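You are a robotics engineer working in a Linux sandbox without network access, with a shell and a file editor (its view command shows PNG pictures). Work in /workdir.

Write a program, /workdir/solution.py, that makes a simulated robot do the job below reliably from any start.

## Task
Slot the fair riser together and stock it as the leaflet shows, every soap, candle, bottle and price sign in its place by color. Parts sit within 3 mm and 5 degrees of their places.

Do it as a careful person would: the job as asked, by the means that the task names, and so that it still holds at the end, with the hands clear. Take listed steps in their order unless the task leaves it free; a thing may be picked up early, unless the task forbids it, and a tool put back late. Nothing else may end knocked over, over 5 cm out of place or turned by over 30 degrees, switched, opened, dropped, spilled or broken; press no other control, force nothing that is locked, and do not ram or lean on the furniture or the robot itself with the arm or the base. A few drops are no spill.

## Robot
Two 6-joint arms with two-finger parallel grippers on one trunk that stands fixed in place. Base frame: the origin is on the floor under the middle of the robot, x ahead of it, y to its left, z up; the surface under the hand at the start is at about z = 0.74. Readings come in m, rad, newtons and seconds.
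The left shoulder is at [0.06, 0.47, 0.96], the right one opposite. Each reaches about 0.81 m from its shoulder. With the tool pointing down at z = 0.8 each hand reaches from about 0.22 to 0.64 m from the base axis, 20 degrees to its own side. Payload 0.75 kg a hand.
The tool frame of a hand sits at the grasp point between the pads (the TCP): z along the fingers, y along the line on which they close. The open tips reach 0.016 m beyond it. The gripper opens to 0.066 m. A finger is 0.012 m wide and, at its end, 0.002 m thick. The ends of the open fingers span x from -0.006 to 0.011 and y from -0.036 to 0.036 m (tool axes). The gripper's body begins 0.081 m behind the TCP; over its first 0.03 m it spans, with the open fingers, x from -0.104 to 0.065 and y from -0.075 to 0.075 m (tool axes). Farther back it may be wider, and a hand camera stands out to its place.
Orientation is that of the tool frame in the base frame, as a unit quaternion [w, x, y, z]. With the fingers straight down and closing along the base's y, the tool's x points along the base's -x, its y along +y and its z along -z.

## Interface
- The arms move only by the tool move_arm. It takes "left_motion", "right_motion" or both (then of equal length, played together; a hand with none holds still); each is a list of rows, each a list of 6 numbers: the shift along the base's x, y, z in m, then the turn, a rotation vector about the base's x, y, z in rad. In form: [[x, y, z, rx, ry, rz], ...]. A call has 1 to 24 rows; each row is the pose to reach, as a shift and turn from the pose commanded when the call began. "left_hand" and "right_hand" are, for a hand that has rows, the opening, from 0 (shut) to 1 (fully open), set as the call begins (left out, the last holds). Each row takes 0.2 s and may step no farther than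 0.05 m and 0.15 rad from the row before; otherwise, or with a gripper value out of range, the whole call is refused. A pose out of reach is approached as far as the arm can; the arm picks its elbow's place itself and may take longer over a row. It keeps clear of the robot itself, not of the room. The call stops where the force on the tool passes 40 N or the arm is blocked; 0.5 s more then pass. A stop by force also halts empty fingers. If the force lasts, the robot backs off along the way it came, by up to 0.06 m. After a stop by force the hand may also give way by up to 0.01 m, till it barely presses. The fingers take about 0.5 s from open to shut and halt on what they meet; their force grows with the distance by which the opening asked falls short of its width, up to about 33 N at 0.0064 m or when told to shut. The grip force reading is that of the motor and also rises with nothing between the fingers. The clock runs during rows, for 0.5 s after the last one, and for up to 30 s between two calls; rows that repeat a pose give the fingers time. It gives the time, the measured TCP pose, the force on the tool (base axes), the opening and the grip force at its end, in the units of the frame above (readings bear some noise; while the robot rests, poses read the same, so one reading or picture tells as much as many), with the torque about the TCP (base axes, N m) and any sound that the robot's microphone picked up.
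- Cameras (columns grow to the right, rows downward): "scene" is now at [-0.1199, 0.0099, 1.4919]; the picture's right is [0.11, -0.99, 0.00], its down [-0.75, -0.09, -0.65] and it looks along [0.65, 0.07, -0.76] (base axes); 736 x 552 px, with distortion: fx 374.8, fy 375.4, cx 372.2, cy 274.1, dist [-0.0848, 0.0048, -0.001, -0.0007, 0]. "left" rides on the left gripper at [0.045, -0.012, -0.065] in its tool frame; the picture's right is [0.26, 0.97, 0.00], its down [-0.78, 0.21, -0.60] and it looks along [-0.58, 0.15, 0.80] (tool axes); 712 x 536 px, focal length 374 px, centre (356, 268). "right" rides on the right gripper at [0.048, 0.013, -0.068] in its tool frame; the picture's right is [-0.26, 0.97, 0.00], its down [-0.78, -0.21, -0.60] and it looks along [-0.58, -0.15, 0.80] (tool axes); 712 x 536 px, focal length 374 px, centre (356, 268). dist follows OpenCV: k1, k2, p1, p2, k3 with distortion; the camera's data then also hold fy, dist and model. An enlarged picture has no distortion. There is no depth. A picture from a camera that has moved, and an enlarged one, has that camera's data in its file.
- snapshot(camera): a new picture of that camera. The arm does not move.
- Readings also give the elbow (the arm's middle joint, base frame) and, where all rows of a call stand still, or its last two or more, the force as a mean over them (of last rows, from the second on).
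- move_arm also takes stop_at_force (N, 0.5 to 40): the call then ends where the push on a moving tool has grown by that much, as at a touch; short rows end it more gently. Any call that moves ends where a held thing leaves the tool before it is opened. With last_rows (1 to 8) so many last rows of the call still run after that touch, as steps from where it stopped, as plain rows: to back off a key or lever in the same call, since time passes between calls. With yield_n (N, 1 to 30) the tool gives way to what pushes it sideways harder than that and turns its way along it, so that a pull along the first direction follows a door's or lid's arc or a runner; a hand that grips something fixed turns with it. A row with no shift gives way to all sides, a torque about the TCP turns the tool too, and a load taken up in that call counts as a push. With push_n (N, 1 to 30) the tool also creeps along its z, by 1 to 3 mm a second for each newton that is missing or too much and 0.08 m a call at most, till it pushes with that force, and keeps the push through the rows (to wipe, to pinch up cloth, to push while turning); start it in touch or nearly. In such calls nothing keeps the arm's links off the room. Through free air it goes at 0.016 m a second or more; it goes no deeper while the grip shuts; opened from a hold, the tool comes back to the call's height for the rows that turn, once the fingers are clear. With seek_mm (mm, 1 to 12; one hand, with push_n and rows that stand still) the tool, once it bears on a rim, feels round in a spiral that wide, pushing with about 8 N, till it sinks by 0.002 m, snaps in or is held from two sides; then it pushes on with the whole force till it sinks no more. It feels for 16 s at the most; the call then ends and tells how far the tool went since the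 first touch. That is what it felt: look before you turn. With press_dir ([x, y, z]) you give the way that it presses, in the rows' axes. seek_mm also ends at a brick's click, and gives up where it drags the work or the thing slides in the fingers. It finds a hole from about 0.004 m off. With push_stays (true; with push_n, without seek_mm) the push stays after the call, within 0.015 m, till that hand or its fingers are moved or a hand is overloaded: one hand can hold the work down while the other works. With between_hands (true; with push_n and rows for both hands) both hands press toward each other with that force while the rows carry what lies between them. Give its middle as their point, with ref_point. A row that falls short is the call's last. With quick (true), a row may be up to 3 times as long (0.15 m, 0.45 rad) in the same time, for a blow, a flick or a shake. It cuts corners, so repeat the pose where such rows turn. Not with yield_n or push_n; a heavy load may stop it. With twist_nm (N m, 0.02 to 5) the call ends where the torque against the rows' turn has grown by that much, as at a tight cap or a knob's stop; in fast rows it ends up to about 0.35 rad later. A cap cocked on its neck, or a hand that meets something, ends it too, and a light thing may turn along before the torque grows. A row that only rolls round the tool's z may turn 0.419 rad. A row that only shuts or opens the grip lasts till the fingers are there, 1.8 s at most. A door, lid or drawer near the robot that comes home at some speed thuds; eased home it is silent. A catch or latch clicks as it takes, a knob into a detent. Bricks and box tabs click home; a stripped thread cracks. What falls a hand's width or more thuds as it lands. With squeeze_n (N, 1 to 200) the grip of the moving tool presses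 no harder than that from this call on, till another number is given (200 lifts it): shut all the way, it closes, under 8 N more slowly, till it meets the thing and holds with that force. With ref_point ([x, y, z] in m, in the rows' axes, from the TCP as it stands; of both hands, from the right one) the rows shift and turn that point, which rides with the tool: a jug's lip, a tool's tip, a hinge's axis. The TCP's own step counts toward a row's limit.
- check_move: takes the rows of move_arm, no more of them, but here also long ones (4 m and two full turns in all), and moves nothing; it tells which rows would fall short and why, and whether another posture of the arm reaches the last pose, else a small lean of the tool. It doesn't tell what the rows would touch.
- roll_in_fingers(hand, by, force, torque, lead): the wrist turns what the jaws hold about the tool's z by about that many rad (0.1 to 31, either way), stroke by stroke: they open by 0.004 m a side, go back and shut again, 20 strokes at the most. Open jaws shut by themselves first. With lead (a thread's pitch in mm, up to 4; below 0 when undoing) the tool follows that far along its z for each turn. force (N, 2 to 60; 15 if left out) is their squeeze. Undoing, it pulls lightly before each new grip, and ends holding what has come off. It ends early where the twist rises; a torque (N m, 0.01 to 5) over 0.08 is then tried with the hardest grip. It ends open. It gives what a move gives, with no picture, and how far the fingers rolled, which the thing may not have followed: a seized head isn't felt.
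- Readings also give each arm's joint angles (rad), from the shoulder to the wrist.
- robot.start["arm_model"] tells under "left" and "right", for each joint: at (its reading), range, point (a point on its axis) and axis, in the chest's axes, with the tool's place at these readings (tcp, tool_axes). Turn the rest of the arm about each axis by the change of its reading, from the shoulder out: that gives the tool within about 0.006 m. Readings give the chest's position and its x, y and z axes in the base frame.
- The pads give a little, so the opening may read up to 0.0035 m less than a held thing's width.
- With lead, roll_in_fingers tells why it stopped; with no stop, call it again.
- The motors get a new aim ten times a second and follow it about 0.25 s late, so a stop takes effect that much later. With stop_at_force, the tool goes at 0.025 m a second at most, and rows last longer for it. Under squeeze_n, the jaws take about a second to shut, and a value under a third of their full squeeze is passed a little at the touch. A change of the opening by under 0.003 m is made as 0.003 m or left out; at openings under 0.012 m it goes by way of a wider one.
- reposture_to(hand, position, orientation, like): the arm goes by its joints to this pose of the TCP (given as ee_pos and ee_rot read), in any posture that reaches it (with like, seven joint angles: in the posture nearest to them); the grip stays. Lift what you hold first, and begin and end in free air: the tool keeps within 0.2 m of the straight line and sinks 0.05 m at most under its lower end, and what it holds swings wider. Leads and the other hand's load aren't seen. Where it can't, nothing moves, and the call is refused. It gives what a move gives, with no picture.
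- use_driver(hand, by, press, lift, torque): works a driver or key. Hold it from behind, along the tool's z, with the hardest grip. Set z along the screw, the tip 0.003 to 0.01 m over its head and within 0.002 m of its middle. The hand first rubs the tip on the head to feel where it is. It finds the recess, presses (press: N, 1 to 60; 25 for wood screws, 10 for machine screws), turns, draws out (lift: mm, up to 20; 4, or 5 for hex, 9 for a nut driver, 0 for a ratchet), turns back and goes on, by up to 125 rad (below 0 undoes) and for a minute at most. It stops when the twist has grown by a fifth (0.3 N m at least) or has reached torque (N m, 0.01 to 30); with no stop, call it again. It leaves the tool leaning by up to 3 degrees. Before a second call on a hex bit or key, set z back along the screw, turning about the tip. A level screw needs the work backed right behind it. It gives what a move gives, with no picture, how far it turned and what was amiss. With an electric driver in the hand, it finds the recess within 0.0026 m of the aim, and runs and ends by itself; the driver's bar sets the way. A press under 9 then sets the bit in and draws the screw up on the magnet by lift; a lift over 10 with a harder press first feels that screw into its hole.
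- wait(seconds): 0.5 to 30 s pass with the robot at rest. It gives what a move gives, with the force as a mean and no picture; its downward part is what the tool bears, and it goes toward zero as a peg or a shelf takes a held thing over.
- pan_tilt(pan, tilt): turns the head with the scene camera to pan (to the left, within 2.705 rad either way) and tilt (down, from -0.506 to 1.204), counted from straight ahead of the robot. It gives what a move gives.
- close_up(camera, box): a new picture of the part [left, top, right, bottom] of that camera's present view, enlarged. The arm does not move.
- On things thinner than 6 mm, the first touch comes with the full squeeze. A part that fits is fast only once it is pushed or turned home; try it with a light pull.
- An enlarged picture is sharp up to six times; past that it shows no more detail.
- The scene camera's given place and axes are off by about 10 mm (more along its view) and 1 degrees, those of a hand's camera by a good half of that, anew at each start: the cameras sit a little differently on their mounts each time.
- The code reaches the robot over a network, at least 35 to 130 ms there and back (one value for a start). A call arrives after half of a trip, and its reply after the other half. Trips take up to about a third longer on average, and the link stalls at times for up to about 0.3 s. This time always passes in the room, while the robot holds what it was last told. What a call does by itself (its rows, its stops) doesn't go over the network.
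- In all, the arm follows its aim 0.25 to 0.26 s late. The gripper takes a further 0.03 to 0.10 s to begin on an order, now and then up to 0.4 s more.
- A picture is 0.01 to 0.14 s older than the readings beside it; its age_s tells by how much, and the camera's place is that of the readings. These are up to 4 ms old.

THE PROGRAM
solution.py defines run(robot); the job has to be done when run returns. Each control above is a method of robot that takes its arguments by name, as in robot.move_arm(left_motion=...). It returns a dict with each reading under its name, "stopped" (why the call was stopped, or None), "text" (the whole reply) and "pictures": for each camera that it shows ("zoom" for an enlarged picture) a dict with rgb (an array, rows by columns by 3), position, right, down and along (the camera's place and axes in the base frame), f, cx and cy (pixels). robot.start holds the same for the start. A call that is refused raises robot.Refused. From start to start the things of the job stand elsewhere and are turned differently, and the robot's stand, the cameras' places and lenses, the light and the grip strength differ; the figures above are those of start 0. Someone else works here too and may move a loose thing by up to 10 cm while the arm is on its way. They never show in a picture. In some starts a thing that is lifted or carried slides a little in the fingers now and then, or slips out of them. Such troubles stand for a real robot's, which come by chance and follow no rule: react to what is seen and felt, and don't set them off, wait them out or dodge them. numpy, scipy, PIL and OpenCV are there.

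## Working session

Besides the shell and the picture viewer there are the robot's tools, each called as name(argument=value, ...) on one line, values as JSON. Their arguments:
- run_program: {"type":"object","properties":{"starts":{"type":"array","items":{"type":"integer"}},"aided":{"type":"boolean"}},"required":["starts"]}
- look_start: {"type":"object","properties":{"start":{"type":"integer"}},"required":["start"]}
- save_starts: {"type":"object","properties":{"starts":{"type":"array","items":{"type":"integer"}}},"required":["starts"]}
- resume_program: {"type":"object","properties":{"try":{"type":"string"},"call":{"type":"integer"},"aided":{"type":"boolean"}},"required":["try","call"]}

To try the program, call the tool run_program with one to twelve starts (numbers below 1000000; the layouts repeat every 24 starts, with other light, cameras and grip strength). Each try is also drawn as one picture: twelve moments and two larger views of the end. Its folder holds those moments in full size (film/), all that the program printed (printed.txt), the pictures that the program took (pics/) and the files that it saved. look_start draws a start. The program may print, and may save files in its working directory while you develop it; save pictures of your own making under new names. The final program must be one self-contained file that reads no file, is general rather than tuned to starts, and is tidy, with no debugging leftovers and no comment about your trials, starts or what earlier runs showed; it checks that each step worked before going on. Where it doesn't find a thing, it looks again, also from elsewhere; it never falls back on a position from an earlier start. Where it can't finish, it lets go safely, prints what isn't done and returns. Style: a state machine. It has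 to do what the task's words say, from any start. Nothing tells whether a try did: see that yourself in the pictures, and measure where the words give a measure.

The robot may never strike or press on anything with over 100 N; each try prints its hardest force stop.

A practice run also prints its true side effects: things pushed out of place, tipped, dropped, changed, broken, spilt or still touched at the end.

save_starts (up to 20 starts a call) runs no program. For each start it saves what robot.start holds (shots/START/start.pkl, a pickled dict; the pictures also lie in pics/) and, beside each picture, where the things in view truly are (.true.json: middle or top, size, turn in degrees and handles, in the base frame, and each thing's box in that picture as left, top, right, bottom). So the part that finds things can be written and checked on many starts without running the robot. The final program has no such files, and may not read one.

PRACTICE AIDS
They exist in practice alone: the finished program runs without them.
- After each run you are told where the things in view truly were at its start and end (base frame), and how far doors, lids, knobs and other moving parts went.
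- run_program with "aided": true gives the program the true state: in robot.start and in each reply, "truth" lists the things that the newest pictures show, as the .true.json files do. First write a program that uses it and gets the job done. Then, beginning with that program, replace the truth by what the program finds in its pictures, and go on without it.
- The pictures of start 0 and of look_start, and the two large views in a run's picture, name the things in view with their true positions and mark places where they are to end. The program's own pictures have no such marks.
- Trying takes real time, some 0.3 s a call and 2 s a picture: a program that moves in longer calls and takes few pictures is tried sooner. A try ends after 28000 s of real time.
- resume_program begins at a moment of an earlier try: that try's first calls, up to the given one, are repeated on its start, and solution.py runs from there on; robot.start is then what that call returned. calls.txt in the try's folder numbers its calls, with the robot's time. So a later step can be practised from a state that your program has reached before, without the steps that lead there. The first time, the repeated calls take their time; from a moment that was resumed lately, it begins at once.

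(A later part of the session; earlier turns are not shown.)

View /workdir/v/a.png

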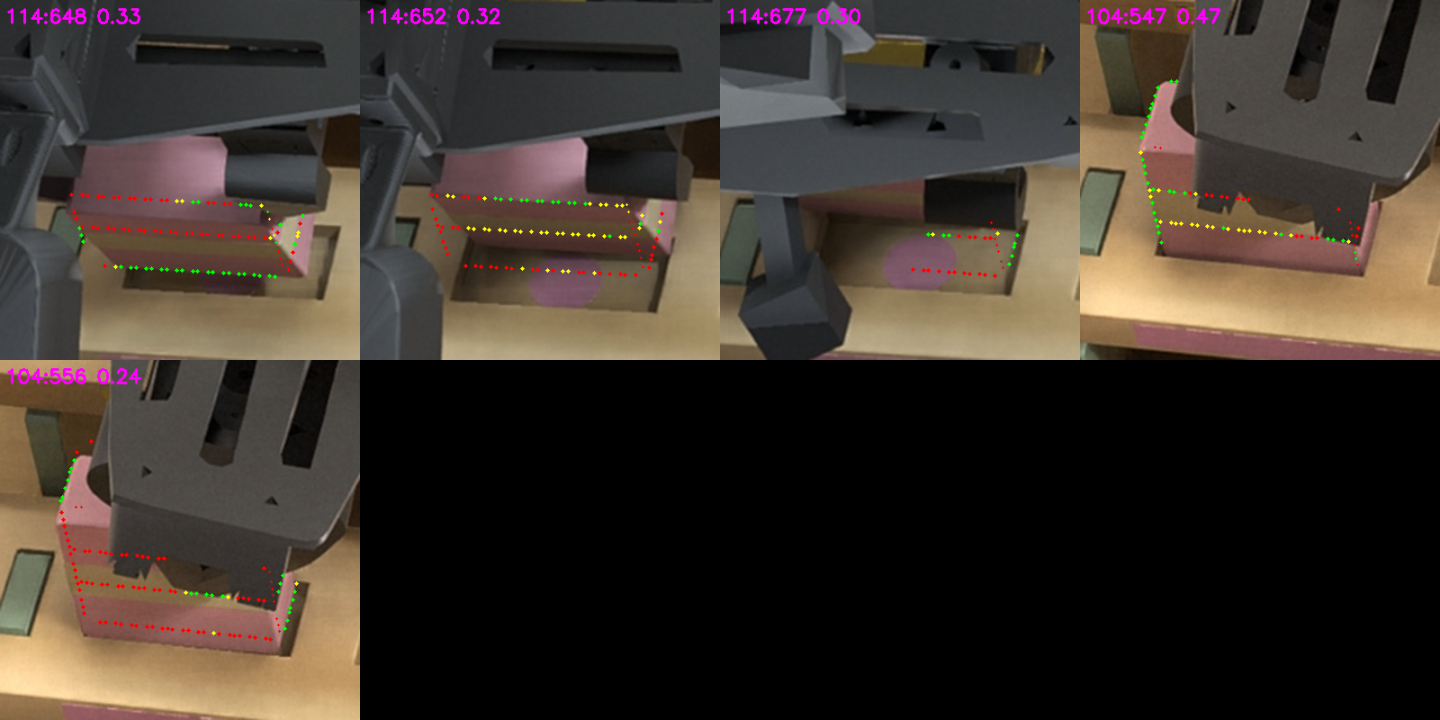

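```bash
cd /workdir/dev; python build.py "moves=1, fits=1, most=20, until=900"; cat build.py
```

```text
{'moves': 1, 'fits': 1, 'most': 20, 'until': 900}
import sys,glob
src=''.join(open(f).read() for f in sorted(glob.glob('/workdir/dev/src/*.py')))
if sys.argv[1:]==['final']: out=src
else:
    cfg=eval('dict(%s)'%' '.join(sys.argv[1:]))
    if 'resume' in cfg and not cfg['resume'].endswith('.pkl'):
        r,n=cfg['resume'].split(':'); cfg['resume']=sorted(glob.glob('/workdir/runs/%s/s%04d_%s.pkl'%(r,int(n),cfg.pop('at','*'))),key=__import__('os').path.getmtime)[0]
    out='import os; os.environ["OPENBLAS_NUM_THREADS"]="1"; __name__="sol"; CFG=%r\n'%cfg+src.replace('state = state()','state = self.enter(state)')+open('/workdir/dev/harness.py').read(); print(cfg)
open('/workdir/solution.py','w').write(out)
```

run_program(starts=[118])

```text
start 118: the program ran to its end; ended at 903 s after 433 calls; force stops 0; side effects: none; picture: runs/039_start118/film.png
truly, at the start (base frame, m): riser base middle [0.582, 0.135, 0.756], turned -174.0 degrees; stepped side middle [0.418, -0.114, 0.861], turned 0.0 degrees; stepped side middle [0.418, -0.151, 0.861], turned 0.0 degrees; front rail middle [0.415, -0.044, 0.762], turned 0.0 degrees; header sign middle [0.415, -0.078, 0.777], turned 0.0 degrees; soap shelf middle [0.415, 0.444, 0.755], turned 0.0 degrees; pink guest soap middle [0.31, 0.075, 0.77], turned 108.0 degrees; green guest soap middle [0.271, 0.285, 0.77], turned -86.0 degrees; purple guest soap middle [0.28, 0.168, 0.77], turned 173.0 degrees; pink price sign middle [0.299, -0.209, 0.771], turned -90.0 degrees; candle shelf middle [0.383, 0.592, 0.754], turned -2.0 degrees; yellow travel candle middle [0.421, -0.312, 0.762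], turned -174.0 degrees; red travel candle middle [0.558, -0.336, 0.757], turned -162.0 degrees; teal travel candle middle [0.335, -0.273, 0.766], turned 88.0 degrees; yellow price sign middle [0.263, -0.209, 0.771], turned -90.0 degrees; bottle shelf middle [0.415, 0.356, 0.755], turned 0.0 degrees
truly, at the end (base frame, m): riser base middle [0.502, 0.236, 0.756], turned -65.0 degrees; stepped side middle [0.445, 0.36, 0.865], turned 25.0 degrees; stepped side middle [0.56, 0.114, 0.865], turned 25.0 degrees; front rail middle [0.415, -0.044, 0.762], turned 0.0 degrees; header sign middle [0.415, -0.078, 0.777], turned 0.0 degrees; soap shelf middle [0.446, 0.21, 0.801], turned -65.0 degrees; pink guest soap middle [0.484, 0.52, 0.77], turned -174.0 degrees; green guest soap middle [0.354, 0.523, 0.77], turned -2.0 degrees; purple guest soap middle [0.27, 0.518, 0.77], turned 180.0 degrees; pink price sign middle [0.299, -0.209, 0.771], turned -90.0 degrees; candle shelf middle [0.383, 0.593, 0.754], turned -2.0 degrees; yellow travel candle middle [0.421, -0.313, 0.762], turned -173.0 degrees; red travel candle middle [0.558, -0.336, 0.757], turned -162.0 degrees; teal travel candle middle [0.335, -0.273, 0.766], turned 88.0 degrees; yellow price sign middle [0.263, -0.209, 0.771], turned -90.0 degrees; bottle shelf middle [0.381, 0.398, 0.755], turned 22.0 degrees
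139 approach: the base is not where it was
367 set_down: the left arm stopped: stopped in row 12 (left hand): the held thing left the tool; the commanded pose is now the measured one
385 plan: no way to take the base
393 plan: no way to take the base
421 plan: no way to take the base
427 plan: no way to take the base
seated 0
```

```bash
cd /workdir/dev; grep -n "PRINT\|seek\|CHOOSE\|RELEASE\|TOW " ../runs/039_start118/log.txt | cut -c1-200 | tail -75
```

```text
2:[   7     4]   seek ba 0.71 lesi 0.63 risi 0.59 sosh 0.84 cash 0.46 bosh 0.84 he 0.46 ra 0.54 blbo 0.11 LY whbo 0.60 orbo 0.38 yeca 0.44 reca 0.34 teca 0.69 piso 0.53 grso 0.69 puso 0.73 blsi 0.36 y
10:[  13    31]   seek blbo 0.37 MOVED 21
19:[  22    43] CHOOSE    cpu 26
39:[  40    74]   seek cash 0.69 MOVED 49
40:[  40    74] CHOOSE bottle shelf left  cpu 29
44:[  43    79]   seek ba 0.49
65:[  61   110] CHOOSE green soap left  cpu 32
69:[  64   116]   seek ba 0.37
90:[  82   149] CHOOSE pink soap left  cpu 39
94:[  85   155]   seek ba 0.36
115:[ 103   186]   seek blbo 0.13 LY MOVED 21
116:[ 103   186] CHOOSE purple soap left  cpu 44
120:[ 106   193]   seek ba 0.46
132:[ 114   209] TOW base left  cpu 49
136:[ 116   214] TOW base left  cpu 50
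140:[ 118   218] TOW base left  cpu 52
144:[ 120   222] TOW base left  cpu 53
148:[ 122   227] TOW base left  cpu 55
152:[ 124   231] TOW base left  cpu 56
156:[ 126   234] TOW base left  cpu 57
162:[ 133   244] CHOOSE base left  cpu 61
166:[ 136   251]   seek ba 0.44
172:[ 139   259]   seek ba 0.15 MOVED 118
174:[ 139   259] PRINT approach: the base is not where it was
179:[ 144   267]   seek ba 0.70 blbo 0.17 MOVED 21
180:[ 144   267] CHOOSE base left  cpu 68
185:[ 147   275]   seek ba 0.51
197:[ 155   288] TOW base left  cpu 71
201:[ 157   294] TOW base left  cpu 72
205:[ 159   299] TOW base left  cpu 73
209:[ 161   302] TOW base left  cpu 74
215:[ 168   313] CHOOSE base left  cpu 78
219:[ 171   320]   seek ba 0.57
231:[ 179   332] TOW base left  cpu 79
235:[ 181   338] TOW base left  cpu 80
239:[ 183   342] TOW base left  cpu 80
245:[ 190   350] CHOOSE base left  cpu 84
249:[ 193   358]   seek ba 0.59
261:[ 201   371] TOW base left  cpu 85
265:[ 203   376] TOW base left  cpu 86
269:[ 205   378] TOW base left  cpu 86
273:[ 207   381] TOW base left  cpu 86
277:[ 209   384] TOW base left  cpu 86
283:[ 216   394] CHOOSE base left  cpu 89
347:[ 262   499] RELEASE left side left  cpu 94
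354:[ 270   508] CHOOSE left side left  cpu 98
393:[ 297   560] RELEASE right side right  cpu 100
400:[ 306   572]   seek blbo 0.35
401:[ 306   572] CHOOSE right side right  cpu 103
421:[ 324   604] CHOOSE bottle shelf left  cpu 105
425:[ 327   609]   seek sosh 0.66
491:[ 367   700] PRINT set_down: the left arm stopped: stopped in row 12 (left hand): the held thing left the tool; the commanded pose is now the measured one
497:[ 374   707]   seek ba 0.31 MOVED 116 lesi 0.00 GONE risi 0.18 MOVED 151 sosh 0.81 bosh 0.83 MOVED 42
498:[ 374   707] CHOOSE soap shelf left  cpu 130
502:[ 377   725]   seek ba 0.26
517:[ 385   754] PRINT plan: no way to take the base
522:[ 389   760]   seek ba 0.38 lesi 0.00 GONE risi 0.19
523:[ 389   760] CHOOSE base left  cpu 160
527:[ 391   771]   seek ba 0.19
530:[ 393   777]   seek ba 0.36 MOVED 4
533:[ 393   777] PRINT plan: no way to take the base
538:[ 397   784]   seek lesi 0.00 GONE risi 0.19
539:[ 397   784] CHOOSE base left  cpu 176
543:[ 399   794]   seek ba 0.00 GONE
546:[ 401   800]   seek ba 0.00 GONE
549:[ 403   806]   seek ba 0.20
558:[ 411   832]   seek ba 0.29 MOVED 5
573:[ 421   864] PRINT plan: no way to take the base
578:[ 425   872]   seek lesi 0.07 risi 0.20
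579:[ 425   872] CHOOSE base left  cpu 231
583:[ 427   886]   seek ba 0.23
586:[ 427   886] PRINT plan: no way to take the base
591:[ 431   892]   seek ba 0.38 lesi 0.15
592:[ 431   892] CHOOSE base left  cpu 244
597:[ 433   903]   seek ba 0.30 MOVED 17
```

View /workdir/runs/039_start118/film.png

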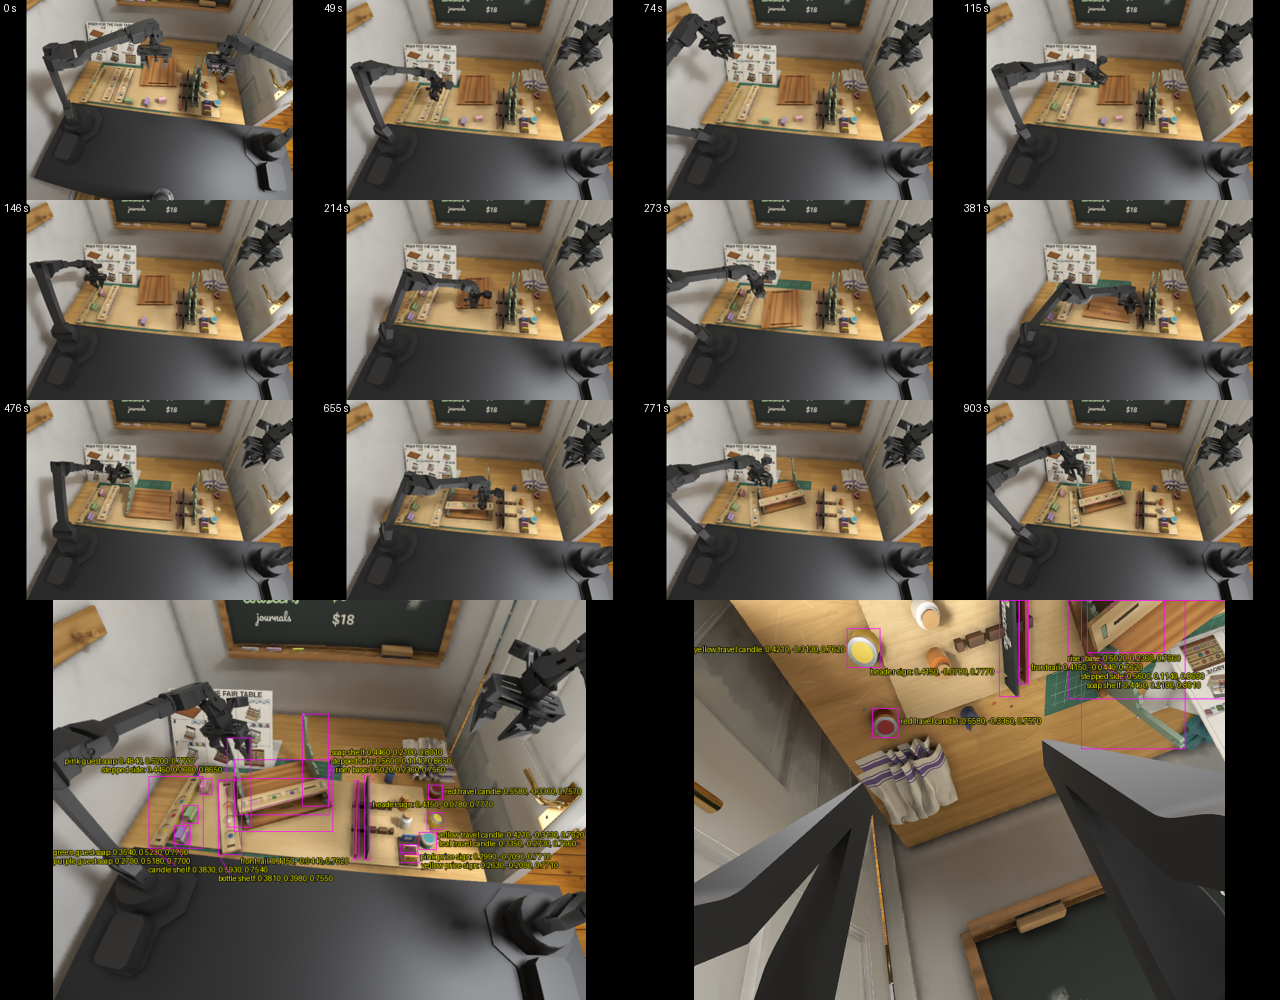

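```bash
cd /workdir/dev; sed -n 401,497p ../runs/039_start118/log.txt | cut -c1-210; sed -n 160,180p ../runs/039_start118/log.txt | cut -c1-210
```

```text
[ 306   572] CHOOSE right side right  cpu 103
[ 306   572] PLAN soap shelf right  cpu 103
[ 306   572] APPROACH bottle shelf left at [ 0.  0. 15.] z [ 0.  0. -1.] y [1. 0. 0.] cpu 104
[ 307   580]    move l 1 (-0.2 1.5 1.1 |0.1 0.1 0.5) F [1.9, -0.2, 4.7] w 35.2
[ 309   581]   observe 0.1s q0.75 n1 l:0.87/553 key 0.90/453 bottle shelf(-0.8 0.1 -0.1 |0.2 -0.1 0.1) left(1.5 0.3 -0.1 |0.0 -0.1 0.1)
[ 310   582]    move l 3 (-0.2 -0.0 0.4 |-0.1 -0.1 0.2) F [2.3, 0.7, 4.6] w 39.1
[ 311   584]    move l 6 (0.1 -1.6 -1.2 |-0.1 0.2 0.1) F [2.6, 0.3, 3.7] w 39.1
[ 312   584]   observe 0.1s q0.71 n1 l:0.83/394 key 0.85/333 bottle shelf(0.0 0.0 -0.2 |0.1 0.1 -0.0)
[ 312   584] GRASP bottle shelf left  cpu 104
[ 313   587]    move l 6 (-0.6 -1.2 -0.6 |-0.1 -0.2 -0.3) F [2.7, -1.1, 6.9] w 39.1
[ 315   590]    move l 6 (-2.6 0.6 -2.2 |0.1 0.6 -0.3) F [-1.4, 0.1, -9.4] w 23.9
[ 315   590] PUT_AWAY bottle shelf left  cpu 104
[ 315   590] SET_DOWN bottle shelf left  cpu 104
[ 316   592]    move l 3 (-1.2 0.0 -1.2 |0.1 0.2 -0.1) F [3.3, -0.7, 2.1] w 23.9
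[ 317   594]    move l 5 (-0.3 -0.4 -0.8 |-0.0 0.0 -0.1) F [1.4, -0.8, 3.6] w 23.9
[ 318   596]    nudge -11.2 (-0.2 0.1 -10.0 |0.0 -0.2 0.0) F [1.5, -2.0, 4.2]
[ 320   600]    move l 9 (-0.4 0.1 -0.9 |0.2 0.1 0.1) F [-0.5, 0.0, -7.3] w 31.9
[ 320   600] REVIEW bottle shelf left  cpu 104
[ 321   604]    move l 1 (-1.9 -0.2 -1.1 |0.0 0.4 0.1) F [-0.6, -0.7, -7.3] w 31.9
[ 324   604]   observe 0.1s q0.75 n1 S:0.84/1094 
[ 324   604] CHOOSE bottle shelf left  cpu 105
[ 324   604] LOCATE soap shelf left  cpu 105
[ 325   608]    move l 1 (1.6 -0.2 2.7 |0.1 -0.3 0.1) F [1.3, -0.7, 3.9] w 31.9
[ 327   609]   observe 0.1s q0.75 n1 l:0.83/443 left(0.3 0.3 0.0 |-0.1 -0.2 -0.1)
[ 327   609]   seek sosh 0.66
[ 327   609]   observe 0.1s q0.83 n1 l:0.84/662 key 0.86/216 soap shelf(0.1 0.1 -0.1 |0.1 -0.1 -0.0)
[ 327   609] PLAN soap shelf left  cpu 106
[ 327   609]   pick ('left', 'cost 8.9', 'at [85.  0. 10.] z [ 0.  0. -1.] y [0. 1. 0.]') 0.2s
[ 327   609] APPROACH soap shelf left at [85.  0. 10.] z [ 0.  0. -1.] y [0. 1. 0.] cpu 107
[ 328   613]    move l 1 (0.8 1.1 0.3 |0.2 -0.1 0.0) F [-10.3, 0.8, 2.7] w 65.9
[ 330   614]   observe 0.1s q0.85 n1 l:0.87/279 key 0.88/152 soap shelf(-0.3 0.0 -0.0 |-0.1 0.0 0.1)
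[ 331   615]    move l 3 (0.1 0.5 0.2 |0.0 -0.3 -0.2) F [2.6, 0.0, 4.9] w 65.9
[ 332   617]    move l 6 (-0.7 0.5 -2.0 |0.1 0.5 0.4) F [-1.1, -0.2, 3.6] w 65.9
[ 333   617]   observe 0.1s q0.73 n1 l:0.89/208 key 0.91/186 soap shelf(0.1 0.1 -0.0 |-0.0 -0.0 0.1)
[ 333   617] GRASP soap shelf left  cpu 107
[ 334   620]    move l 6 (1.0 -0.1 -0.0 |-0.2 -0.5 -0.1) F [3.1, -0.8, 4.4] w 65.9
[ 336   623]    move l 6 (-2.5 -0.4 -2.5 |-0.1 0.6 -0.0) F [-0.8, 0.1, -10.1] w 57.8
[ 336   623] ROUTE soap shelf left  cpu 107
[ 336   623] BRING soap shelf left  cpu 107
[ 338   630]    move l 7 (-3.0 -0.4 -1.3 |-0.1 0.2 -0.3) F [0.8, -1.4, 3.4] w 57.8
[ 340   630]   observe 4.1s q0.61 n12 S:0.84/730 key 0.85/351 l:0.79/337 key 0.93/195 soap shelf(-0.1 -0.0 0.2 |0.0 -0.0 -0.1) left(-0.3 -0.1 -0.1 |0.1 0.1 -0.0)
[ 340   630]      to seat (-14.9 -0.6 35.6 |-0.1 0.1 -0.4) misfit 15.90
[ 340   630] ALIGN soap shelf left  cpu 112
[ 341   638]    move l 13 (-0.2 2.3 -1.8 |0.5 0.4 0.2) F [-3.0, 4.0, 1.6] w 57.8
[ 341   638]    settle 2.49
[ 342   641]    move l 13 (2.3 -1.4 1.5 |-0.3 -0.3 0.1) F [1.5, -1.5, 2.9] w 57.8
[ 342   641]    settle 2.48
[ 344   641]   observe 0.2s q0.71 n1 S:0.84/686 key 0.87/350 l:0.84/319 key 0.92/195 soap shelf(-0.0 0.1 -0.1 |0.0 0.0 -0.0) right side(0.3 -0.2 0.3 |-0.1 0.1 -0.0)
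[ 344   641]      to seat (1.9 -1.3 15.7 |-0.2 -0.3 0.1) misfit 2.07
[ 345   645]    move l 13 (-0.1 -0.5 -0.3 |0.0 -0.4 -0.3) F [2.4, -2.1, 2.1] w 57.8
[ 345   645]    settle 1.06
[ 346   648]    move l 13 (-0.1 -0.6 0.3 |-0.1 -0.3 -0.4) F [3.1, -3.5, 3.0] w 57.4
[ 346   648]    settle 1.68
[ 347   652]    move l 13 (0.7 -0.1 0.9 |-0.2 -0.0 -0.1) F [1.2, -1.0, 4.9] w 57.4
[ 347   652]    settle 1.15
[ 348   655]    move l 13 (0.8 0.8 1.2 |0.1 -0.1 0.1) F [-1.4, 2.2, 4.9] w 57.4
[ 348   655]    settle 0.91
[ 349   659]    move l 13 (1.8 0.5 1.5 |-0.1 -0.1 0.1) F [3.3, -3.3, 6.9] w 57.4
[ 349   659]    settle 1.92
[ 350   662]    move l 13 (1.2 -0.4 1.3 |-0.1 -0.1 0.1) F [1.8, -1.8, 7.6] w 57.4
[ 350   662]    settle 1.32
[ 351   666]    move l 13 (0.2 -1.3 1.6 |-0.4 -0.3 -0.1) F [5.2, -5.4, 8.6] w 57.4
[ 351   666]    settle 1.41
[ 353   666]   observe 0.8s q0.67 n3 S:0.80/693 key 0.87/349 l:0.82/319 key 0.92/192 soap shelf(-0.0 -0.5 -9.5 |-2.2 0.4 0.1) left side(0.4 0.0 -0.0 |0.6 0.0 0.1) right side(-0.4 1.3 -0.2 |0.2 -0.0 -0.1)
[ 353   666]      to seat (0.4 -2.4 6.6 |-2.7 0.1 0.1) misfit 2.52
[ 354   670]    move l 13 (-1.1 -0.1 -1.2 |0.1 0.2 0.0) F [-0.2, -0.2, 2.6] w 57.4
[ 354   670]    settle 1.21
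[ 355   674]    move l 13 (-0.7 0.7 -1.5 |0.1 0.1 0.0) F [-0.3, 2.4, 3.7] w 57.4
[ 355   674]    settle 0.77
[ 356   677]    move l 13 (-0.7 -0.0 -0.9 |0.1 0.2 0.1) F [2.1, -2.3, 2.1] w 57.4
[ 356   677]    settle 1.12
[ 357   681]    move l 13 (0.1 -0.3 -0.4 |-0.1 -0.1 -0.2) F [2.5, -2.2, 4.0] w 57.4
[ 357   681]    settle 0.80
[ 358   684]    move l 13 (-0.8 -0.0 -0.4 |0.2 0.2 0.4) F [-0.1, 2.6, 2.9] w 57.4
[ 358   684]    settle 2.49
[ 359   688]    move l 13 (-0.7 0.1 -0.1 |0.1 0.0 -0.1) F [-0.5, -0.2, 2.4] w 57.4
[ 359   688]    settle 0.73
[ 359   688] INSERT soap shelf left  cpu 113
[ 360   690]    nudge -8.5 (0.6 -2.0 -4.8 |-0.3 -0.2 0.0) F [2.2, -1.5, 9.3]
[ 361   692]    nudge -8.5 (0.4 -1.9 -1.5 |-0.5 -0.3 0.2) F [-0.6, -1.3, 18.2]
[ 363   692]   observe 0.4s q0.66 n1 S:0.83/661 key 0.88/347 l:0.81/331 key 0.93/194 soap shelf(-0.1 -0.4 -2.0 |-1.9 0.7 -0.2) left side(0.1 -0.3 -0.0 |1.2 0.1 0.0) right side(0.3 -0.4 -0.1 |-0.6 0.0 0.1)
[ 363   692]      to seat (0.0 -3.6 6.7 |-2.6 0.2 -0.1) misfit 3.70
[ 363   692] WITHDRAW soap shelf left  cpu 114
[ 364   694]    move l 4 (0.5 3.5 -5.1 |0.8 0.5 0.1) F [0.4, 2.1, -9.9] w 57.4
[ 366   694]   observe 1.2s q0.68 n4 S:0.82/702 key 0.85/360 l:0.82/338 key 0.92/200 soap shelf(0.2 -1.2 -5.8 |-3.9 -0.5 0.1) left side(-0.2 0.1 -0.0 |-0.7 -0.0 -0.1) right side(0.6 -0.9 0.5 |-5.2 -0.0 0.2) lef
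[ 366   694]      to seat (0.1 -2.6 14.2 |-5.6 0.2 -0.1) misfit 3.27
[ 366   694] ALIGN soap shelf left  cpu 115
[ 366   694] PUT_AWAY soap shelf left  cpu 115
[ 366   694] SET_DOWN soap shelf left  cpu 115
[ 367   700] TEXT ['heard: thud', 'stopped in row 12 (left hand): the held thing left the tool; the commanded pose is now the measured one']
[ 367   700] PRINT set_down: the left arm stopped: stopped in row 12 (left hand): the held thing left the tool; the commanded pose is now the measured one
[ 367   700] RECOVER soap shelf left  cpu 116
[ 369   703]    move l 9 (-0.9 -0.5 7.1 |-0.4 -0.6 0.0) F [-15.0, 9.6, -10.3] w 8.0
[ 369   703] REVIEW soap shelf left  cpu 116
[ 370   706]    move l 1 (-1.0 -0.2 9.2 |0.1 -1.2 0.2) F [6.9, -1.8, 8.1] w 8.0
[ 374   707]   observe FAILED [0.46 0.46 0.46 0.46 0.46 0.46 0.46 0.46 0.46 0.46 0.46 0.46]
[ 374   707]   seek ba 0.31 MOVED 116 lesi 0.00 GONE risi 0.18 MOVED 151 sosh 0.81 bosh 0.83 MOVED 42
[ 130   244]    move l 1 (-2.1 2.6 0.0 |0.0 0.0 0.1) F [-1.1, -0.6, -6.1] w 22.2
[ 133   244]   observe 0.1s q0.75 n1 S:0.83/990 
[ 133   244] CHOOSE base left  cpu 61
[ 133   244] LOCATE base left  cpu 61
[ 134   250]    move l 1 (1.3 -0.8 0.1 |0.1 0.0 0.4) F [2.0, -1.2, 4.9] w 22.2
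[ 136   251]   observe 0.1s q0.75 n1 l:0.78/94 
[ 136   251]   seek ba 0.44
[ 136   251]   observe 0.1s q0.77 n1 l:0.81/170 key 0.87/78 base(0.2 -0.0 -0.0 |-0.0 0.0 -0.0)
[ 136   251] PLAN base left  cpu 62
[ 136   251] APPROACH base left at [-52. 148.  14.] z [ 0.  0. -1.] y [ 0. -1.  0.] cpu 63
[ 137   258]    move l 1 (-0.6 -2.6 -1.4 |-0.0 0.4 -0.3) F [-21.4, 10.3, -0.4] w 65.9
[ 139   259]   observe FAILED [0.2  0.2  0.19 0.19 0.2  0.19 0.22 0.21 0.27 0.26 0.24 0.5 ]
[ 139   259]   seek ba 0.15 MOVED 118
[ 139   259]   observe FAILED [0.39 0.39]
[ 139   259] PRINT approach: the base is not where it was
[ 139   259] RECOVER base left  cpu 65
[ 139   259] REVIEW base left  cpu 65
[ 140   266]    move l 1 (-1.0 -1.1 -0.8 |-0.1 -0.4 -0.2) F [8.0, -3.2, 6.4] w 19.9
[ 144   267]   observe 0.1s q0.75 n1 S:0.82/880 
[ 144   267]   seek ba 0.70 blbo 0.17 MOVED 21
[ 144   267] CHOOSE base left  cpu 68
```

```bash
cd /workdir/dev; cat src/i_planning.py
```

```text
# ---------------------------------------------------------------- planning

STAND_OFF = 60 * MM
PICK_SPARE, RELEASE_SPARE = 14 * MM, 6 * MM
JOINT_LEVERS = np.array([0.5, 0.5, 0.35, 0.15, 0.2, 0.12])
AXLE, REGRIP_COST = 140 * MM, 8


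def backed(tools, distance):
    """Tool poses drawn back along the fingers."""
    return tools @ pose(-UP * distance)


def poses_from(positions, rotations):
    result = np.tile(np.eye(4), (len(positions), 1, 1))
    result[:, :3, 3], result[:, :3, :3] = positions, rotations
    return result


def crowding(gaps, least, scale):
    """A cost that grows as gaps get narrow and is infinite under the least."""
    return np.where(gaps > least, 3 * np.exp((least - gaps).clip(max=0) / scale), np.inf)


def cheapest(options):
    """The option whose first item, its cost, is least; None if there is none at a finite cost."""
    return min((option for option in options if np.isfinite(option[0])), key=lambda option: option[0], default=None)


def lever_cost(shape, tool):
    """A cost for the thing's weight turning it between the pads."""
    lever = np.linalg.norm(np.cross(apply(tool, PINCH_POINT) - shape.centre, tool[:3, 1]))
    return lever / 0.1 + (lever / 0.07) ** 3


class Holds:
    """Ways to hold a thing: tool poses in its frame, the widths between the fingers, and costs."""

    def __init__(self, tools, widths, costs):
        self.tools, self.widths, self.costs = np.array(tools), np.array(widths), np.array(costs)

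    def __len__(self):
        return len(self.costs)

    def __iter__(self):
        return (self[[i]] for i in range(len(self)))

    def __getitem__(self, index):
        return Holds(self.tools[index], self.widths[index], self.costs[index])

    def plus(self, costs):
        return Holds(self.tools, self.widths, self.costs + costs)

    def all_round(self, shape):
        """The same holds for each of the shape's symmetries."""
        count = len(shape.symmetries)
        return Holds((shape.symmetries[:, None] @ self.tools).reshape(-1, 4, 4),
                     np.tile(self.widths, count), np.tile(self.costs, count))

    def best(self, count, shuffle=0.0):
        order = np.argsort(self.costs + shuffle * RANDOM.random(len(self)))
        return self[order[:min(count, np.isfinite(self.costs).sum())]]

    def openings(self, spare):
        return np.minimum(self.widths + spare, FULL_OPENING)


@cache
def holds_of(shape, side):
    """All holds in which the hand itself keeps clear of the shape."""
    rows = []
    for (point, axis, width, cost), sign, angle in itertools.product(shape.pinches, (-1, 1), range(0, 360, 15)):
        tool = frame(point, turn(axis * angle * DEG) @ np.roll(axis, 1), sign * axis) @ pose(-PINCH_POINT)
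        rows.append((tool, width, cost + lever_cost(shape, tool)))
    holds, alone = Holds(*zip(*rows)), [Body("thing", shape, np.eye(4))]
    gaps = [[clearance(*hand_points(side, backed(holds.tools, back), holds.openings(PICK_SPARE) + wider), alone)
             for back in np.linspace(0, STAND_OFF, 4)] for wider in (0, 10 * MM)]
    pads = np.array([apply(tool, [PINCH_POINT, PINCH_POINT + 5 * MM * UP]) for tool in holds.tools])
    astray = np.where(clearance(pads, 0, alone) < 1.1 * MM, 0, np.inf)
    return holds.plus(2.7 * crowding(np.min(gaps, 1).max(0), 2 * MM, 2 * MM) + astray).best(len(holds))


def flattened(p):
    """A pose's x and y in millimetres and its yaw in degrees."""
    return np.array([p[0, 3] / MM, p[1, 3] / MM, np.arctan2(p[1, 0], p[0, 0]) / DEG])


def trailer_moves(hitch):
    """The small moves, in its own frame, that the base makes when it is led by a point."""
    line = unit(hitch * (1, 1, 0))
    return [move for sign in (-1, 1) for move in (pose(sign * 12 * MM * line), twist(np.r_[0, 0, 0, sign * 5 * DEG * UP], -AXLE * line))]


@cache
def wall_holds(shape):
    """The holds that reach into the shape's hollows; they serve to move it, not to seat it."""
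    return [Holds([frame(point, -UP, sign * axis) @ pose(-PINCH_POINT)], [width], [1 + abs(point[0]) / 0.04])
            for point, axis, width in shape.walls for sign in (-1, 1)]


class Planner:
    """Chooses holds, meeting places for the two hands, viewpoints and paths."""

    def __init__(self, workplace):
        self.workplace, self.rig = workplace, workplace.rig

    def fixtures(self, thing):
        return self.workplace.known(but=thing) + [self.workplace.bench, self.workplace.room]

    def stroke_costs(self, arm, tools, openings, shifts, bodies):
        """The costs of working at tool poses: coming and going along the fingers, and making the shifts."""
        costs = np.zeros(len(tools))
        for back, shift in [(b, 0 * UP) for b in np.linspace(0, STAND_OFF, 4)] + [(0, s) for s in shifts]:
            live = np.nonzero(np.isfinite(costs))[0]
            q = arm.joints_for(pose(shift) @ backed(tools[live], back))
            cost = strain(q)
            within = np.isfinite(cost)
            cost[within] += crowding(arm.gaps(q[within], openings[live][within], bodies, enough=0.012), MM, 2.5 * MM)
            costs[live] = np.maximum(costs[live], cost)
        return costs

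    def pick_costs(self, arm, thing, holds):
        return self.stroke_costs(arm, thing.pose @ holds.tools, holds.openings(PICK_SPARE),
                                 [UP * lift_of(thing) * share for share in (0.5, 1)], self.fixtures(thing))

    def seat_costs(self, arm, thing, holds):
        """The cost of seating the thing from each hold, for each of its symmetries."""
        every = holds.all_round(thing.shape)
        costs = self.stroke_costs(arm, pose(UP * thing.drop) @ self.workplace.seat_of(thing) @ every.tools, every.openings(RELEASE_SPARE),
                                  [UP * (thing.depth + 5 * MM - thing.drop), self.entry_of(thing) - UP * thing.drop], self.fixtures(thing))
        return costs.reshape(-1, len(holds))

    def entry_of(self, thing):
        """The shift from the thing's seat to where it is first brought."""
        return UP * (thing.depth + 25 * MM) - self.workplace.base.pose[:3, 0] * 12 * MM

    def seating_holds(self, thing):
        """For each arm, all holds with the cost of seating the thing from them."""
        holds = {arm: holds_of(thing.shape, arm.side) for arm in self.rig.arms}
        return {arm: each.plus(self.seat_costs(arm, thing, each).min(0)).all_round(thing.shape) for arm, each in holds.items()}

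    def pick_holds(self, arm, thing):
        holds = holds_of(thing.shape, arm.side).all_round(thing.shape)
        return holds.plus(self.pick_costs(arm, thing, holds))

    def choose_pick(self, thing, seating):
        """The cost, arm and hold to pick the thing up with, so that it needs the least passing on."""
        picks, options = {}, []
        for arm in self.rig.arms:
            picks[arm] = self.pick_holds(arm, thing)
            direct = picks[arm].plus(seating[arm].costs).best(1)
            options += [(direct.costs[0], arm, direct)] if direct else []
        for least, tries, transfer in self.transfers(thing):
            if any(option[0] < least for option in options):
                break
            for arm in picks:
                onward = ((hold, transfer(thing, arm, hold, seating)) for hold in picks[arm].best(tries, shuffle=2))
                options += [(hold.costs[0] + found[0], arm, hold)
                            for hold, found in itertools.islice((pair for pair in onward if pair[1]), 2)]
        return cheapest(options)

    def choose_clearing(self, thing, reserved):
        """The cost, arm and hold to pick the thing up with and put it out of the reserved room."""
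        options = []
        for arm in self.rig.arms:
            walls = [hold.plus(self.pick_costs(arm, thing, hold)) for hold in wall_holds(thing.shape)]
            options += [(hold.costs[0] + self.places_to_leave(thing, arm, hold, reserved)[1].min(initial=np.inf), arm, hold)
                        for hold in [*self.pick_holds(arm, thing).best(6, shuffle=2), *walls] if np.isfinite(hold.costs[0])]
        return cheapest(options)

    def choose_towing(self, present=()):
        """The first leg of a way for the base to the middle of the tray: the base's poses, an arm and a hold.

        Pinched at a wall, the base follows like a trailer: it can be drawn or pushed in line, or swung
        about an axle beyond its middle. Changing the hold, from the present one if any, costs extra.
        """
        base, home = self.workplace.base, self.workplace.bench.pose @ place(-5, 5)
        bodies, probes = self.fixtures(base), base.shape.probes
        rim = probes[(probes[:, 2] > 13 * MM) & (abs(probes[:, :2]) > (0.125, 0.15)).any(1)] - 3 * MM * UP
        grips = list(itertools.product(self.rig.arms, wall_holds(base.shape)))
        tools = np.array([hold.tools[0] for _, hold in grips])
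        moves = np.array([trailer_moves(apply(tool, PINCH_POINT)) for tool in tools])
        x, y, yaw = flattened(inverse(home) @ base.pose)
        poses = np.tile(home @ place(x, y, 0, yaw), (len(grips), 1, 1))
        least = min(10 * MM, clearance(apply(poses[0], rim)[None], 0, bodies + [DECK])[0] - MM)
        queue = [(0, REGRIP_COST * ((arm, hold) != present), i, ((poses[i], i),)) for i, (arm, hold) in enumerate(grips)]
        visited, order = set(), itertools.count(len(grips))
        for _ in range(400):
            batch = [heapq.heappop(queue) for _ in range(min(len(queue), 100))]
            if not batch:
                return None
            poses, held = (np.array(column) for column in zip(*(way[-1] for *_, way in batch)))
            gaps = clearance(rim @ poses[:, :3, :3].swapaxes(1, 2) + poses[:, None, :3, 3], 0, bodies + [DECK])
            extra = np.where(gaps > least, 0.0, np.inf)
            for arm in self.rig.arms:
                mine = np.isfinite(extra) & [grips[i][0] is arm for i in held]
                extra[mine] = self.stroke_costs(arm, poses[mine] @ tools[held[mine]], np.full(mine.sum(), 25 * MM), [], bodies)
            for (_, cost, _, way), more in sorted(zip(batch, extra), key=lambda pair: pair[0][1]):
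                here, i = way[-1]
                if more > 3.5:
                    continue
                if (abs(flattened(inverse(home) @ here)) < (12, 12, 2.7)).all():
                    first = way[0][1]
                    return [each for each, _ in itertools.takewhile(lambda step: step[1] == first, way)], *grips[first]
                onward = [(here @ move, i, 1) for move in moves[i]]
                onward += [(here, j, REGRIP_COST) for j in range(len(grips)) if len(way) > 1 and way[-2][1] == i]
                for there, j, price in onward:
                    x, y, yaw = flattened(inverse(home) @ there)
                    cell = (x // 9, y // 9, yaw // 4, j)
                    if cell not in visited and abs(x) < 150:
                        visited.add(cell)
                        total = cost + price + more / 4
                        heapq.heappush(queue, (total + np.hypot(x, y) / 10 + abs(yaw) / 2, total, next(order), (*way, (there, j))))
        return None

    def transfers(self, thing):
        """The ways to change the hold on a thing, best first: their least cost, and how many holds to try."""
        ways = [(6, 24, self.choose_handover), (12, 8, partial(self.choose_handover, handovers=2))]
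        return [(6, 6, self.choose_set_down)] * thing.shape.stands_alone + ways

    def free_places(self, thing, arm, held, rest, reserved=()):
        """Poses on free and level ground, turned about the vertical from the rest, and the costs of setting the thing there."""
        shape, bench, bodies = thing.shape, self.workplace.bench, self.fixtures(thing)
        centres = apply(bench.pose, RANDOM.uniform((-0.19, -0.42, 0), (0.12, 0.42, 0), (12000, 3)))
        square = RANDOM.integers(0, 4, len(centres)) * np.pi / 2
        turns = bench.pose[:3, :3] @ about(2, square + RANDOM.uniform(-1, 1, len(centres)) ** 3 * np.pi / 4) @ rest
        shelves = [other.pose for other in self.workplace.known(but=thing)
                   if shape.bears_things and reserved and other.shape.bears_things and not other.seated and other.pose[2, 2] > 0.999]
        poses = np.concatenate([np.reshape(shelves, (-1, 4, 4)), poses_from(centres - turns @ shape.centre, turns)])
        boxes = shape.box @ poses[:, :3, :3].swapaxes(1, 2) + poses[:, None, :3, 3]
        levels = Ground(bench, self.workplace.known(but=thing)).height(boxes + 0.25 * (boxes.mean(1, keepdims=True) - boxes))
        poses[:, 2, 3] += levels[:, 0] - boxes[..., 2].min(1)
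        usable = (np.ptp(levels, axis=1) < MM) & ((abs(levels[:, 0] - TRAY_TOP) < MM) | (np.arange(len(poses)) < len(shelves)))
        usable &= np.linalg.norm((poses - thing.pose)[:, :2, 3], axis=1) >= (0.03 if reserved else 0)
        usable &= strain(arm.joints_for(poses @ held.tools)) < 2
        poses, levels = poses[usable][:1200], levels[usable][:1200, :1]
        points = shape.probes @ poses[:, :3, :3].swapaxes(1, 2) + poses[:, None, :3, 3]
        points[..., 2] = points[..., 2].clip(levels + 19 * MM)
        room = clearance(points, 0, [body for body in [*bodies, *reserved] if body is not bench], 0.05)
        free = np.nonzero((room > 15 * MM) & (clearance(points, 0, [bench]) > 15 * MM))[0][:150]
        poses, costs = poses[free], (0.05 - room[free]) / 0.03 + (levels[free, 0] - TRAY_TOP) / 0.008
        tools = pose(UP * 3 * MM) @ poses @ held.tools
        costs += self.stroke_costs(arm, tools, held.openings(PICK_SPARE).repeat(len(poses)), [UP * 0.03], bodies)
        costs += 10 * shape.radius * joint_distances(arm.joints_for(tools), arm.joints_for(thing.pose @ held.tools))[:, 0]
        return poses[np.isfinite(costs)], costs[np.isfinite(costs)]

    def places_to_leave(self, thing, arm, held, reserved):
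        """Free places for the thing on the side that is now lowest, or failing that on another."""
        for rest in sorted(RESTS[np.nonzero(thing.shape.rests)], key=lambda rest: -rest[2] @ thing.pose[2, :3]):
            poses, costs = self.free_places(thing, arm, held, rest, reserved)
            if len(poses) or arm.load is not thing:
                break
        return poses, costs

    def choose_set_down(self, thing, arm, held, seating):
        """The cost, no hold, and a free place at which to set the thing down so that a hand can seat it."""
        upright = thing.shape.symmetries[np.argmax(thing.shape.symmetries[:, 2, 2] * held.tools[0, 2, 2] < 0)]
        poses, costs = self.free_places(thing, arm, held, upright[:3, :3])
        poses, costs, bodies = poses[costs < 5], costs[costs < 5], self.fixtures(thing)
        onward = np.full(len(poses), np.inf)
        for taker, takes in seating.items():
            takes = takes.best(60, shuffle=1.5)
            tools = poses[:, None] @ takes.tools
            rough = strain(taker.joints_for(tools)) + takes.costs + costs[:, None] + RANDOM.random(tools.shape[:2])
            which, take = np.unravel_index(np.argsort(rough, None)[:500], rough.shape)
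            picking = self.stroke_costs(taker, tools[which, take], takes.openings(PICK_SPARE)[take], [UP * 0.03], bodies)
            np.minimum.at(onward, which, picking + takes.costs[take])
        costs += onward
        return (3 + costs.min(), None, poses[costs.argmin()]) if np.isfinite(costs).any() else None

    def choose_handover(self, thing, giver, held, seating, handovers=1):
        """The cost, the other hand's hold and the thing's pose for the first of so many handovers."""
        taker = self.rig.other(giver)
        takes = seating[taker] if handovers == 1 else holds_of(thing.shape, taker.side).all_round(thing.shape)
        takes = takes.best(300, shuffle=3)
        hand = hand_bodies(giver.side, held.tools[0], held.openings(RELEASE_SPARE)[0])
        for back, away in [(b, 0) for b in np.linspace(0, STAND_OFF, 4)] + [(0, 0.02), (0, 0.04)]:
            tools = pose(held.tools[0, :3, 2] * away) @ backed(takes.tools, back)
            gaps = clearance(*hand_points(taker.side, tools, takes.openings(PICK_SPARE)), hand, 0.04)
            takes = takes.plus(crowding(gaps, 5 * MM, 8 * MM) / 3).best(300)
        takes = takes.plus(1 + takes.tools[:, :3, 2] @ held.tools[0, :3, 2])
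        for take in [*takes.best(3, shuffle=handovers - 0.7), *takes.best(2, shuffle=5)]:
            rest = self.choose_handover(thing, taker, take, seating, handovers - 1) if handovers > 1 else (0,)
            meeting = rest and self.choose_meeting(thing, giver, held, take)
            if meeting:
                return 2 + take.costs[0] + rest[0] + meeting[0], take, meeting[1]
        return None

    def choose_meeting(self, thing, giver, held, take):
        """A pose of the thing, low over the table, at which both arms can hold it: cost and pose."""
        taker, shape = self.rig.other(giver), thing.shape
        front = self.workplace.bench.pose[0, 3] - 0.15
        centres = RANDOM.uniform((front, -0.12, 0.86), (front + 0.12, 0.12, 1.12), (2500, 3))
        turns = Rotation.random(len(centres), random_state=RANDOM)
        for round_ in range(3):
            poses = poses_from(centres - turns.apply(shape.centre), turns.as_matrix())
            q = [arm.joints_for(poses @ backed(hold.tools, back))
                 for arm, hold in ((giver, held), (taker, take)) for back in (0, STAND_OFF)]
            costs = sum(map(strain, q)) / 2 + 4 * (centres[:, 2] - 0.86)
            costs += 0.15 * abs(q[0] - giver.q).sum(1) * (giver.load is not None)
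            for hold in (held, take):
                tools = poses @ hold.tools
                costs += 15 * abs((np.cross(centres - tools[:, :3, 3], UP) * tools[:, :3, 1]).sum(1))
            order = np.argsort(costs)[:min(40, np.isfinite(costs).sum())]
            if not len(order):
                return None
            if round_ < 2:
                parents = np.repeat(order[:20], 25)
                turns = Rotation.from_rotvec(RANDOM.normal(0, 0.2, (len(parents), 3))) * turns[parents]
                centres = centres[parents] + RANDOM.normal(0, 0.02, (len(parents), 3)) * (0.3, 1, 1)
        bodies = self.fixtures(thing)
        gaps = [arm.gaps(joints[order], FULL_OPENING, bodies) for arm, joints in zip((giver, giver, taker, taker), q)]
        gaps.append(clearance(shape.probes @ poses[order, :3, :3].swapaxes(1, 2) + poses[order, None, :3, 3], 0, bodies, 0.03))
        for i in order[np.min(gaps, 0) > 0.025][:5]:
            if all(arm.gaps(mine[[i]], 0, other.bodies(theirs[i])[3:], enough=0.04)[0] > 0.03
                   and clearance(apply(poses[i], shape.probes)[None], 0, arm.bodies(mine[i])[3:])[0] > 0.015
                   for arm, mine, other, theirs in ((giver, q[0], taker, q[2]), (taker, q[2], giver, q[0]))):
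                return costs[i], poses[i]
        return None

    def choose_viewpoint(self, arm, points, distance, cost_of=lambda directions: 0):
        """A posture from which the arm's camera sees the points well."""
        bodies, target = self.workplace.obstacles(arm), points.mean(0)
        turns = Rotation.random(5000, random_state=RANDOM).as_matrix()
        turns = turns[turns[:, 2, 2] < 0]
        directions = turns @ unit([0, -0.25, 1])
        eyes = target - directions * distance * RANDOM.uniform(0.9, 1.4, (len(turns), 1))
        q = arm.joints_for(poses_from(eyes, turns) @ inverse(arm.mount))
        costs = strain(q) + cost_of(directions) + np.linalg.norm(eyes - target, axis=1) / distance
        costs += np.linalg.norm((q - arm.q) * JOINT_LEVERS, axis=1)
        order = np.argsort(costs)[:min(150, np.isfinite(costs).sum())]
        order = order[arm.gaps(q[order], FULL_OPENING, bodies, enough=0.05) > 0.04][:30]
        if not len(order):
            return None
        unseen = [hidden(eyes[i], points, bodies).mean() + hidden(self.rig.head[:3, 3], points, arm.bodies(q[i])).mean() / 2
                  for i in order]
        return q[order[np.argmin(costs[order] + 6 * np.array(unseen))]]

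    def choose_display(self, arm):
        """A posture near the present one in which the head sees the load, well clear of everything."""
        thing, bodies = arm.load, self.workplace.obstacles(arm, but=arm.load)
        turns = Rotation.from_rotvec(RANDOM.normal(0, 0.3, (300, 3))).as_matrix() @ arm.pose[:3, :3]
        q = arm.joints_for(poses_from(arm.pose[:3, 3] + RANDOM.uniform((-0.1, -0.1, 0), 0.08, (300, 3)), turns))
        q = q[np.isfinite(strain(q))]
        costs = strain(q) - 100 * arm.gaps(q, arm.opening, bodies, thing, 0.05)
        unseen = [hidden(self.rig.head[:3, 3], apply(arm.tool_at(each) @ arm.grip, thing.shape.probes), arm.bodies(each)).mean()
                  for each in q]
        return q[np.argmin(costs + 4 * np.array(unseen))] if len(q) else arm.q

    def roadmap_nodes(self, arm, ends, count):
        """Postures from which a path may be made: above and behind both ends, and scattered in between."""
        tools = arm.tool_at(ends)
        ladders = [pose([-back, 0, up]) @ tools for up in (0.02, 0.05, 0.1, 0.2) for back in (0, 0.04, 0.1)]
        ladders += [pose(UP * up) @ backed(tools, back) for up in (0, 0.04) for back in (0.03, 0.07)]
        shares = (RANDOM.uniform(-0.1, 1.1, (count, 1)) + RANDOM.normal(0, 0.2, (count, 6))).clip(0, 1)
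        shifts = RANDOM.uniform((-0.15, -0.08, 0), (0.05, 0.08, 0.3), (count, 3)) * RANDOM.random((count, 1)) ** 0.5
        scattered = poses_from(shifts, np.eye(3)) @ arm.tool_at(ends[0] + shares * (ends[1] - ends[0]))
        nodes = arm.joints_for(np.concatenate(ladders + [scattered]))
        nodes[-count // 2:] += RANDOM.normal(0, 0.04, (-(-count // 2), 6)) / JOINT_LEVERS
        return nodes[np.isfinite(strain(nodes))]

    def find_path(self, arm, goal):
        """Postures that lead the arm and its load to the goal, as clear of everything as may be."""
        bodies, ends = self.workplace.obstacles(arm, but=arm.load), np.array([arm.q, goal])
        end_gaps = arm.gaps(ends, arm.opening, bodies, arm.load)

        def free(q):
            wanted = (end_gaps - 2 * MM + widening * joint_distances(q, ends)).min(1).clip(max=margin)
            return arm.gaps(q, arm.opening, bodies, arm.load) > wanted

        def joined(a, b):
            return free(np.linspace(a, b, int(joint_distances(a[None], b[None])[0, 0] / 0.012) + 3)[1:-1]).all()

        for margin, widening, count in ((0.025, 0.2, 250), (0.02, 0.08, 600), (0.01, 0.04, 900), (0.004, 0, 1500)):
            if joined(*ends):
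                return ends[1:]
            nodes = self.roadmap_nodes(arm, ends, count)
            route = lazy_route(np.vstack([ends, nodes[free(nodes)]]), joined)
            if route is not None:
                path, i = [], 0
                while i < len(route) - 1:
                    i = next(j for j in range(len(route) - 1, i, -1) if j == i + 1 or joined(route[i], route[j]))
                    path += [route[i]] * 2
                return np.array(path[:-1])
        raise Setback(f"no free path for the {arm.side} arm")


def joint_distances(a, b):
    return cdist(a * JOINT_LEVERS, b * JOINT_LEVERS)


def lazy_route(nodes, joined):
    """The shortest route from the first node to the second, testing only the links that it would use."""
    lengths = joint_distances(nodes, nodes)
    rank = lengths.argsort(1).argsort(1)
    near = rank <= np.where(np.arange(len(nodes)) < 2, 30, 10)[:, None]
    lengths, checked = (lengths + 0.01) * (near | near.T), set()
    for _ in range(150):
        before = shortest_path(lengths, "D", indices=1, return_predecessors=True)[1]
        if before[0] < 0:
            return None
        route = [0]
        while route[-1] != 1:
            route.append(before[route[-1]])
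        for i, j in zip(route, route[1:]):
            if (i, j) not in checked and not joined(nodes[i], nodes[j]):
                lengths[i, j] = lengths[j, i] = 0
            checked.add((i, j))
        if lengths[route[:-1], route[1:]].all():
            return nodes[route]
    return None


def lift_of(thing):
    return (45 if thing.slots or thing.seated else 30) * MM
```

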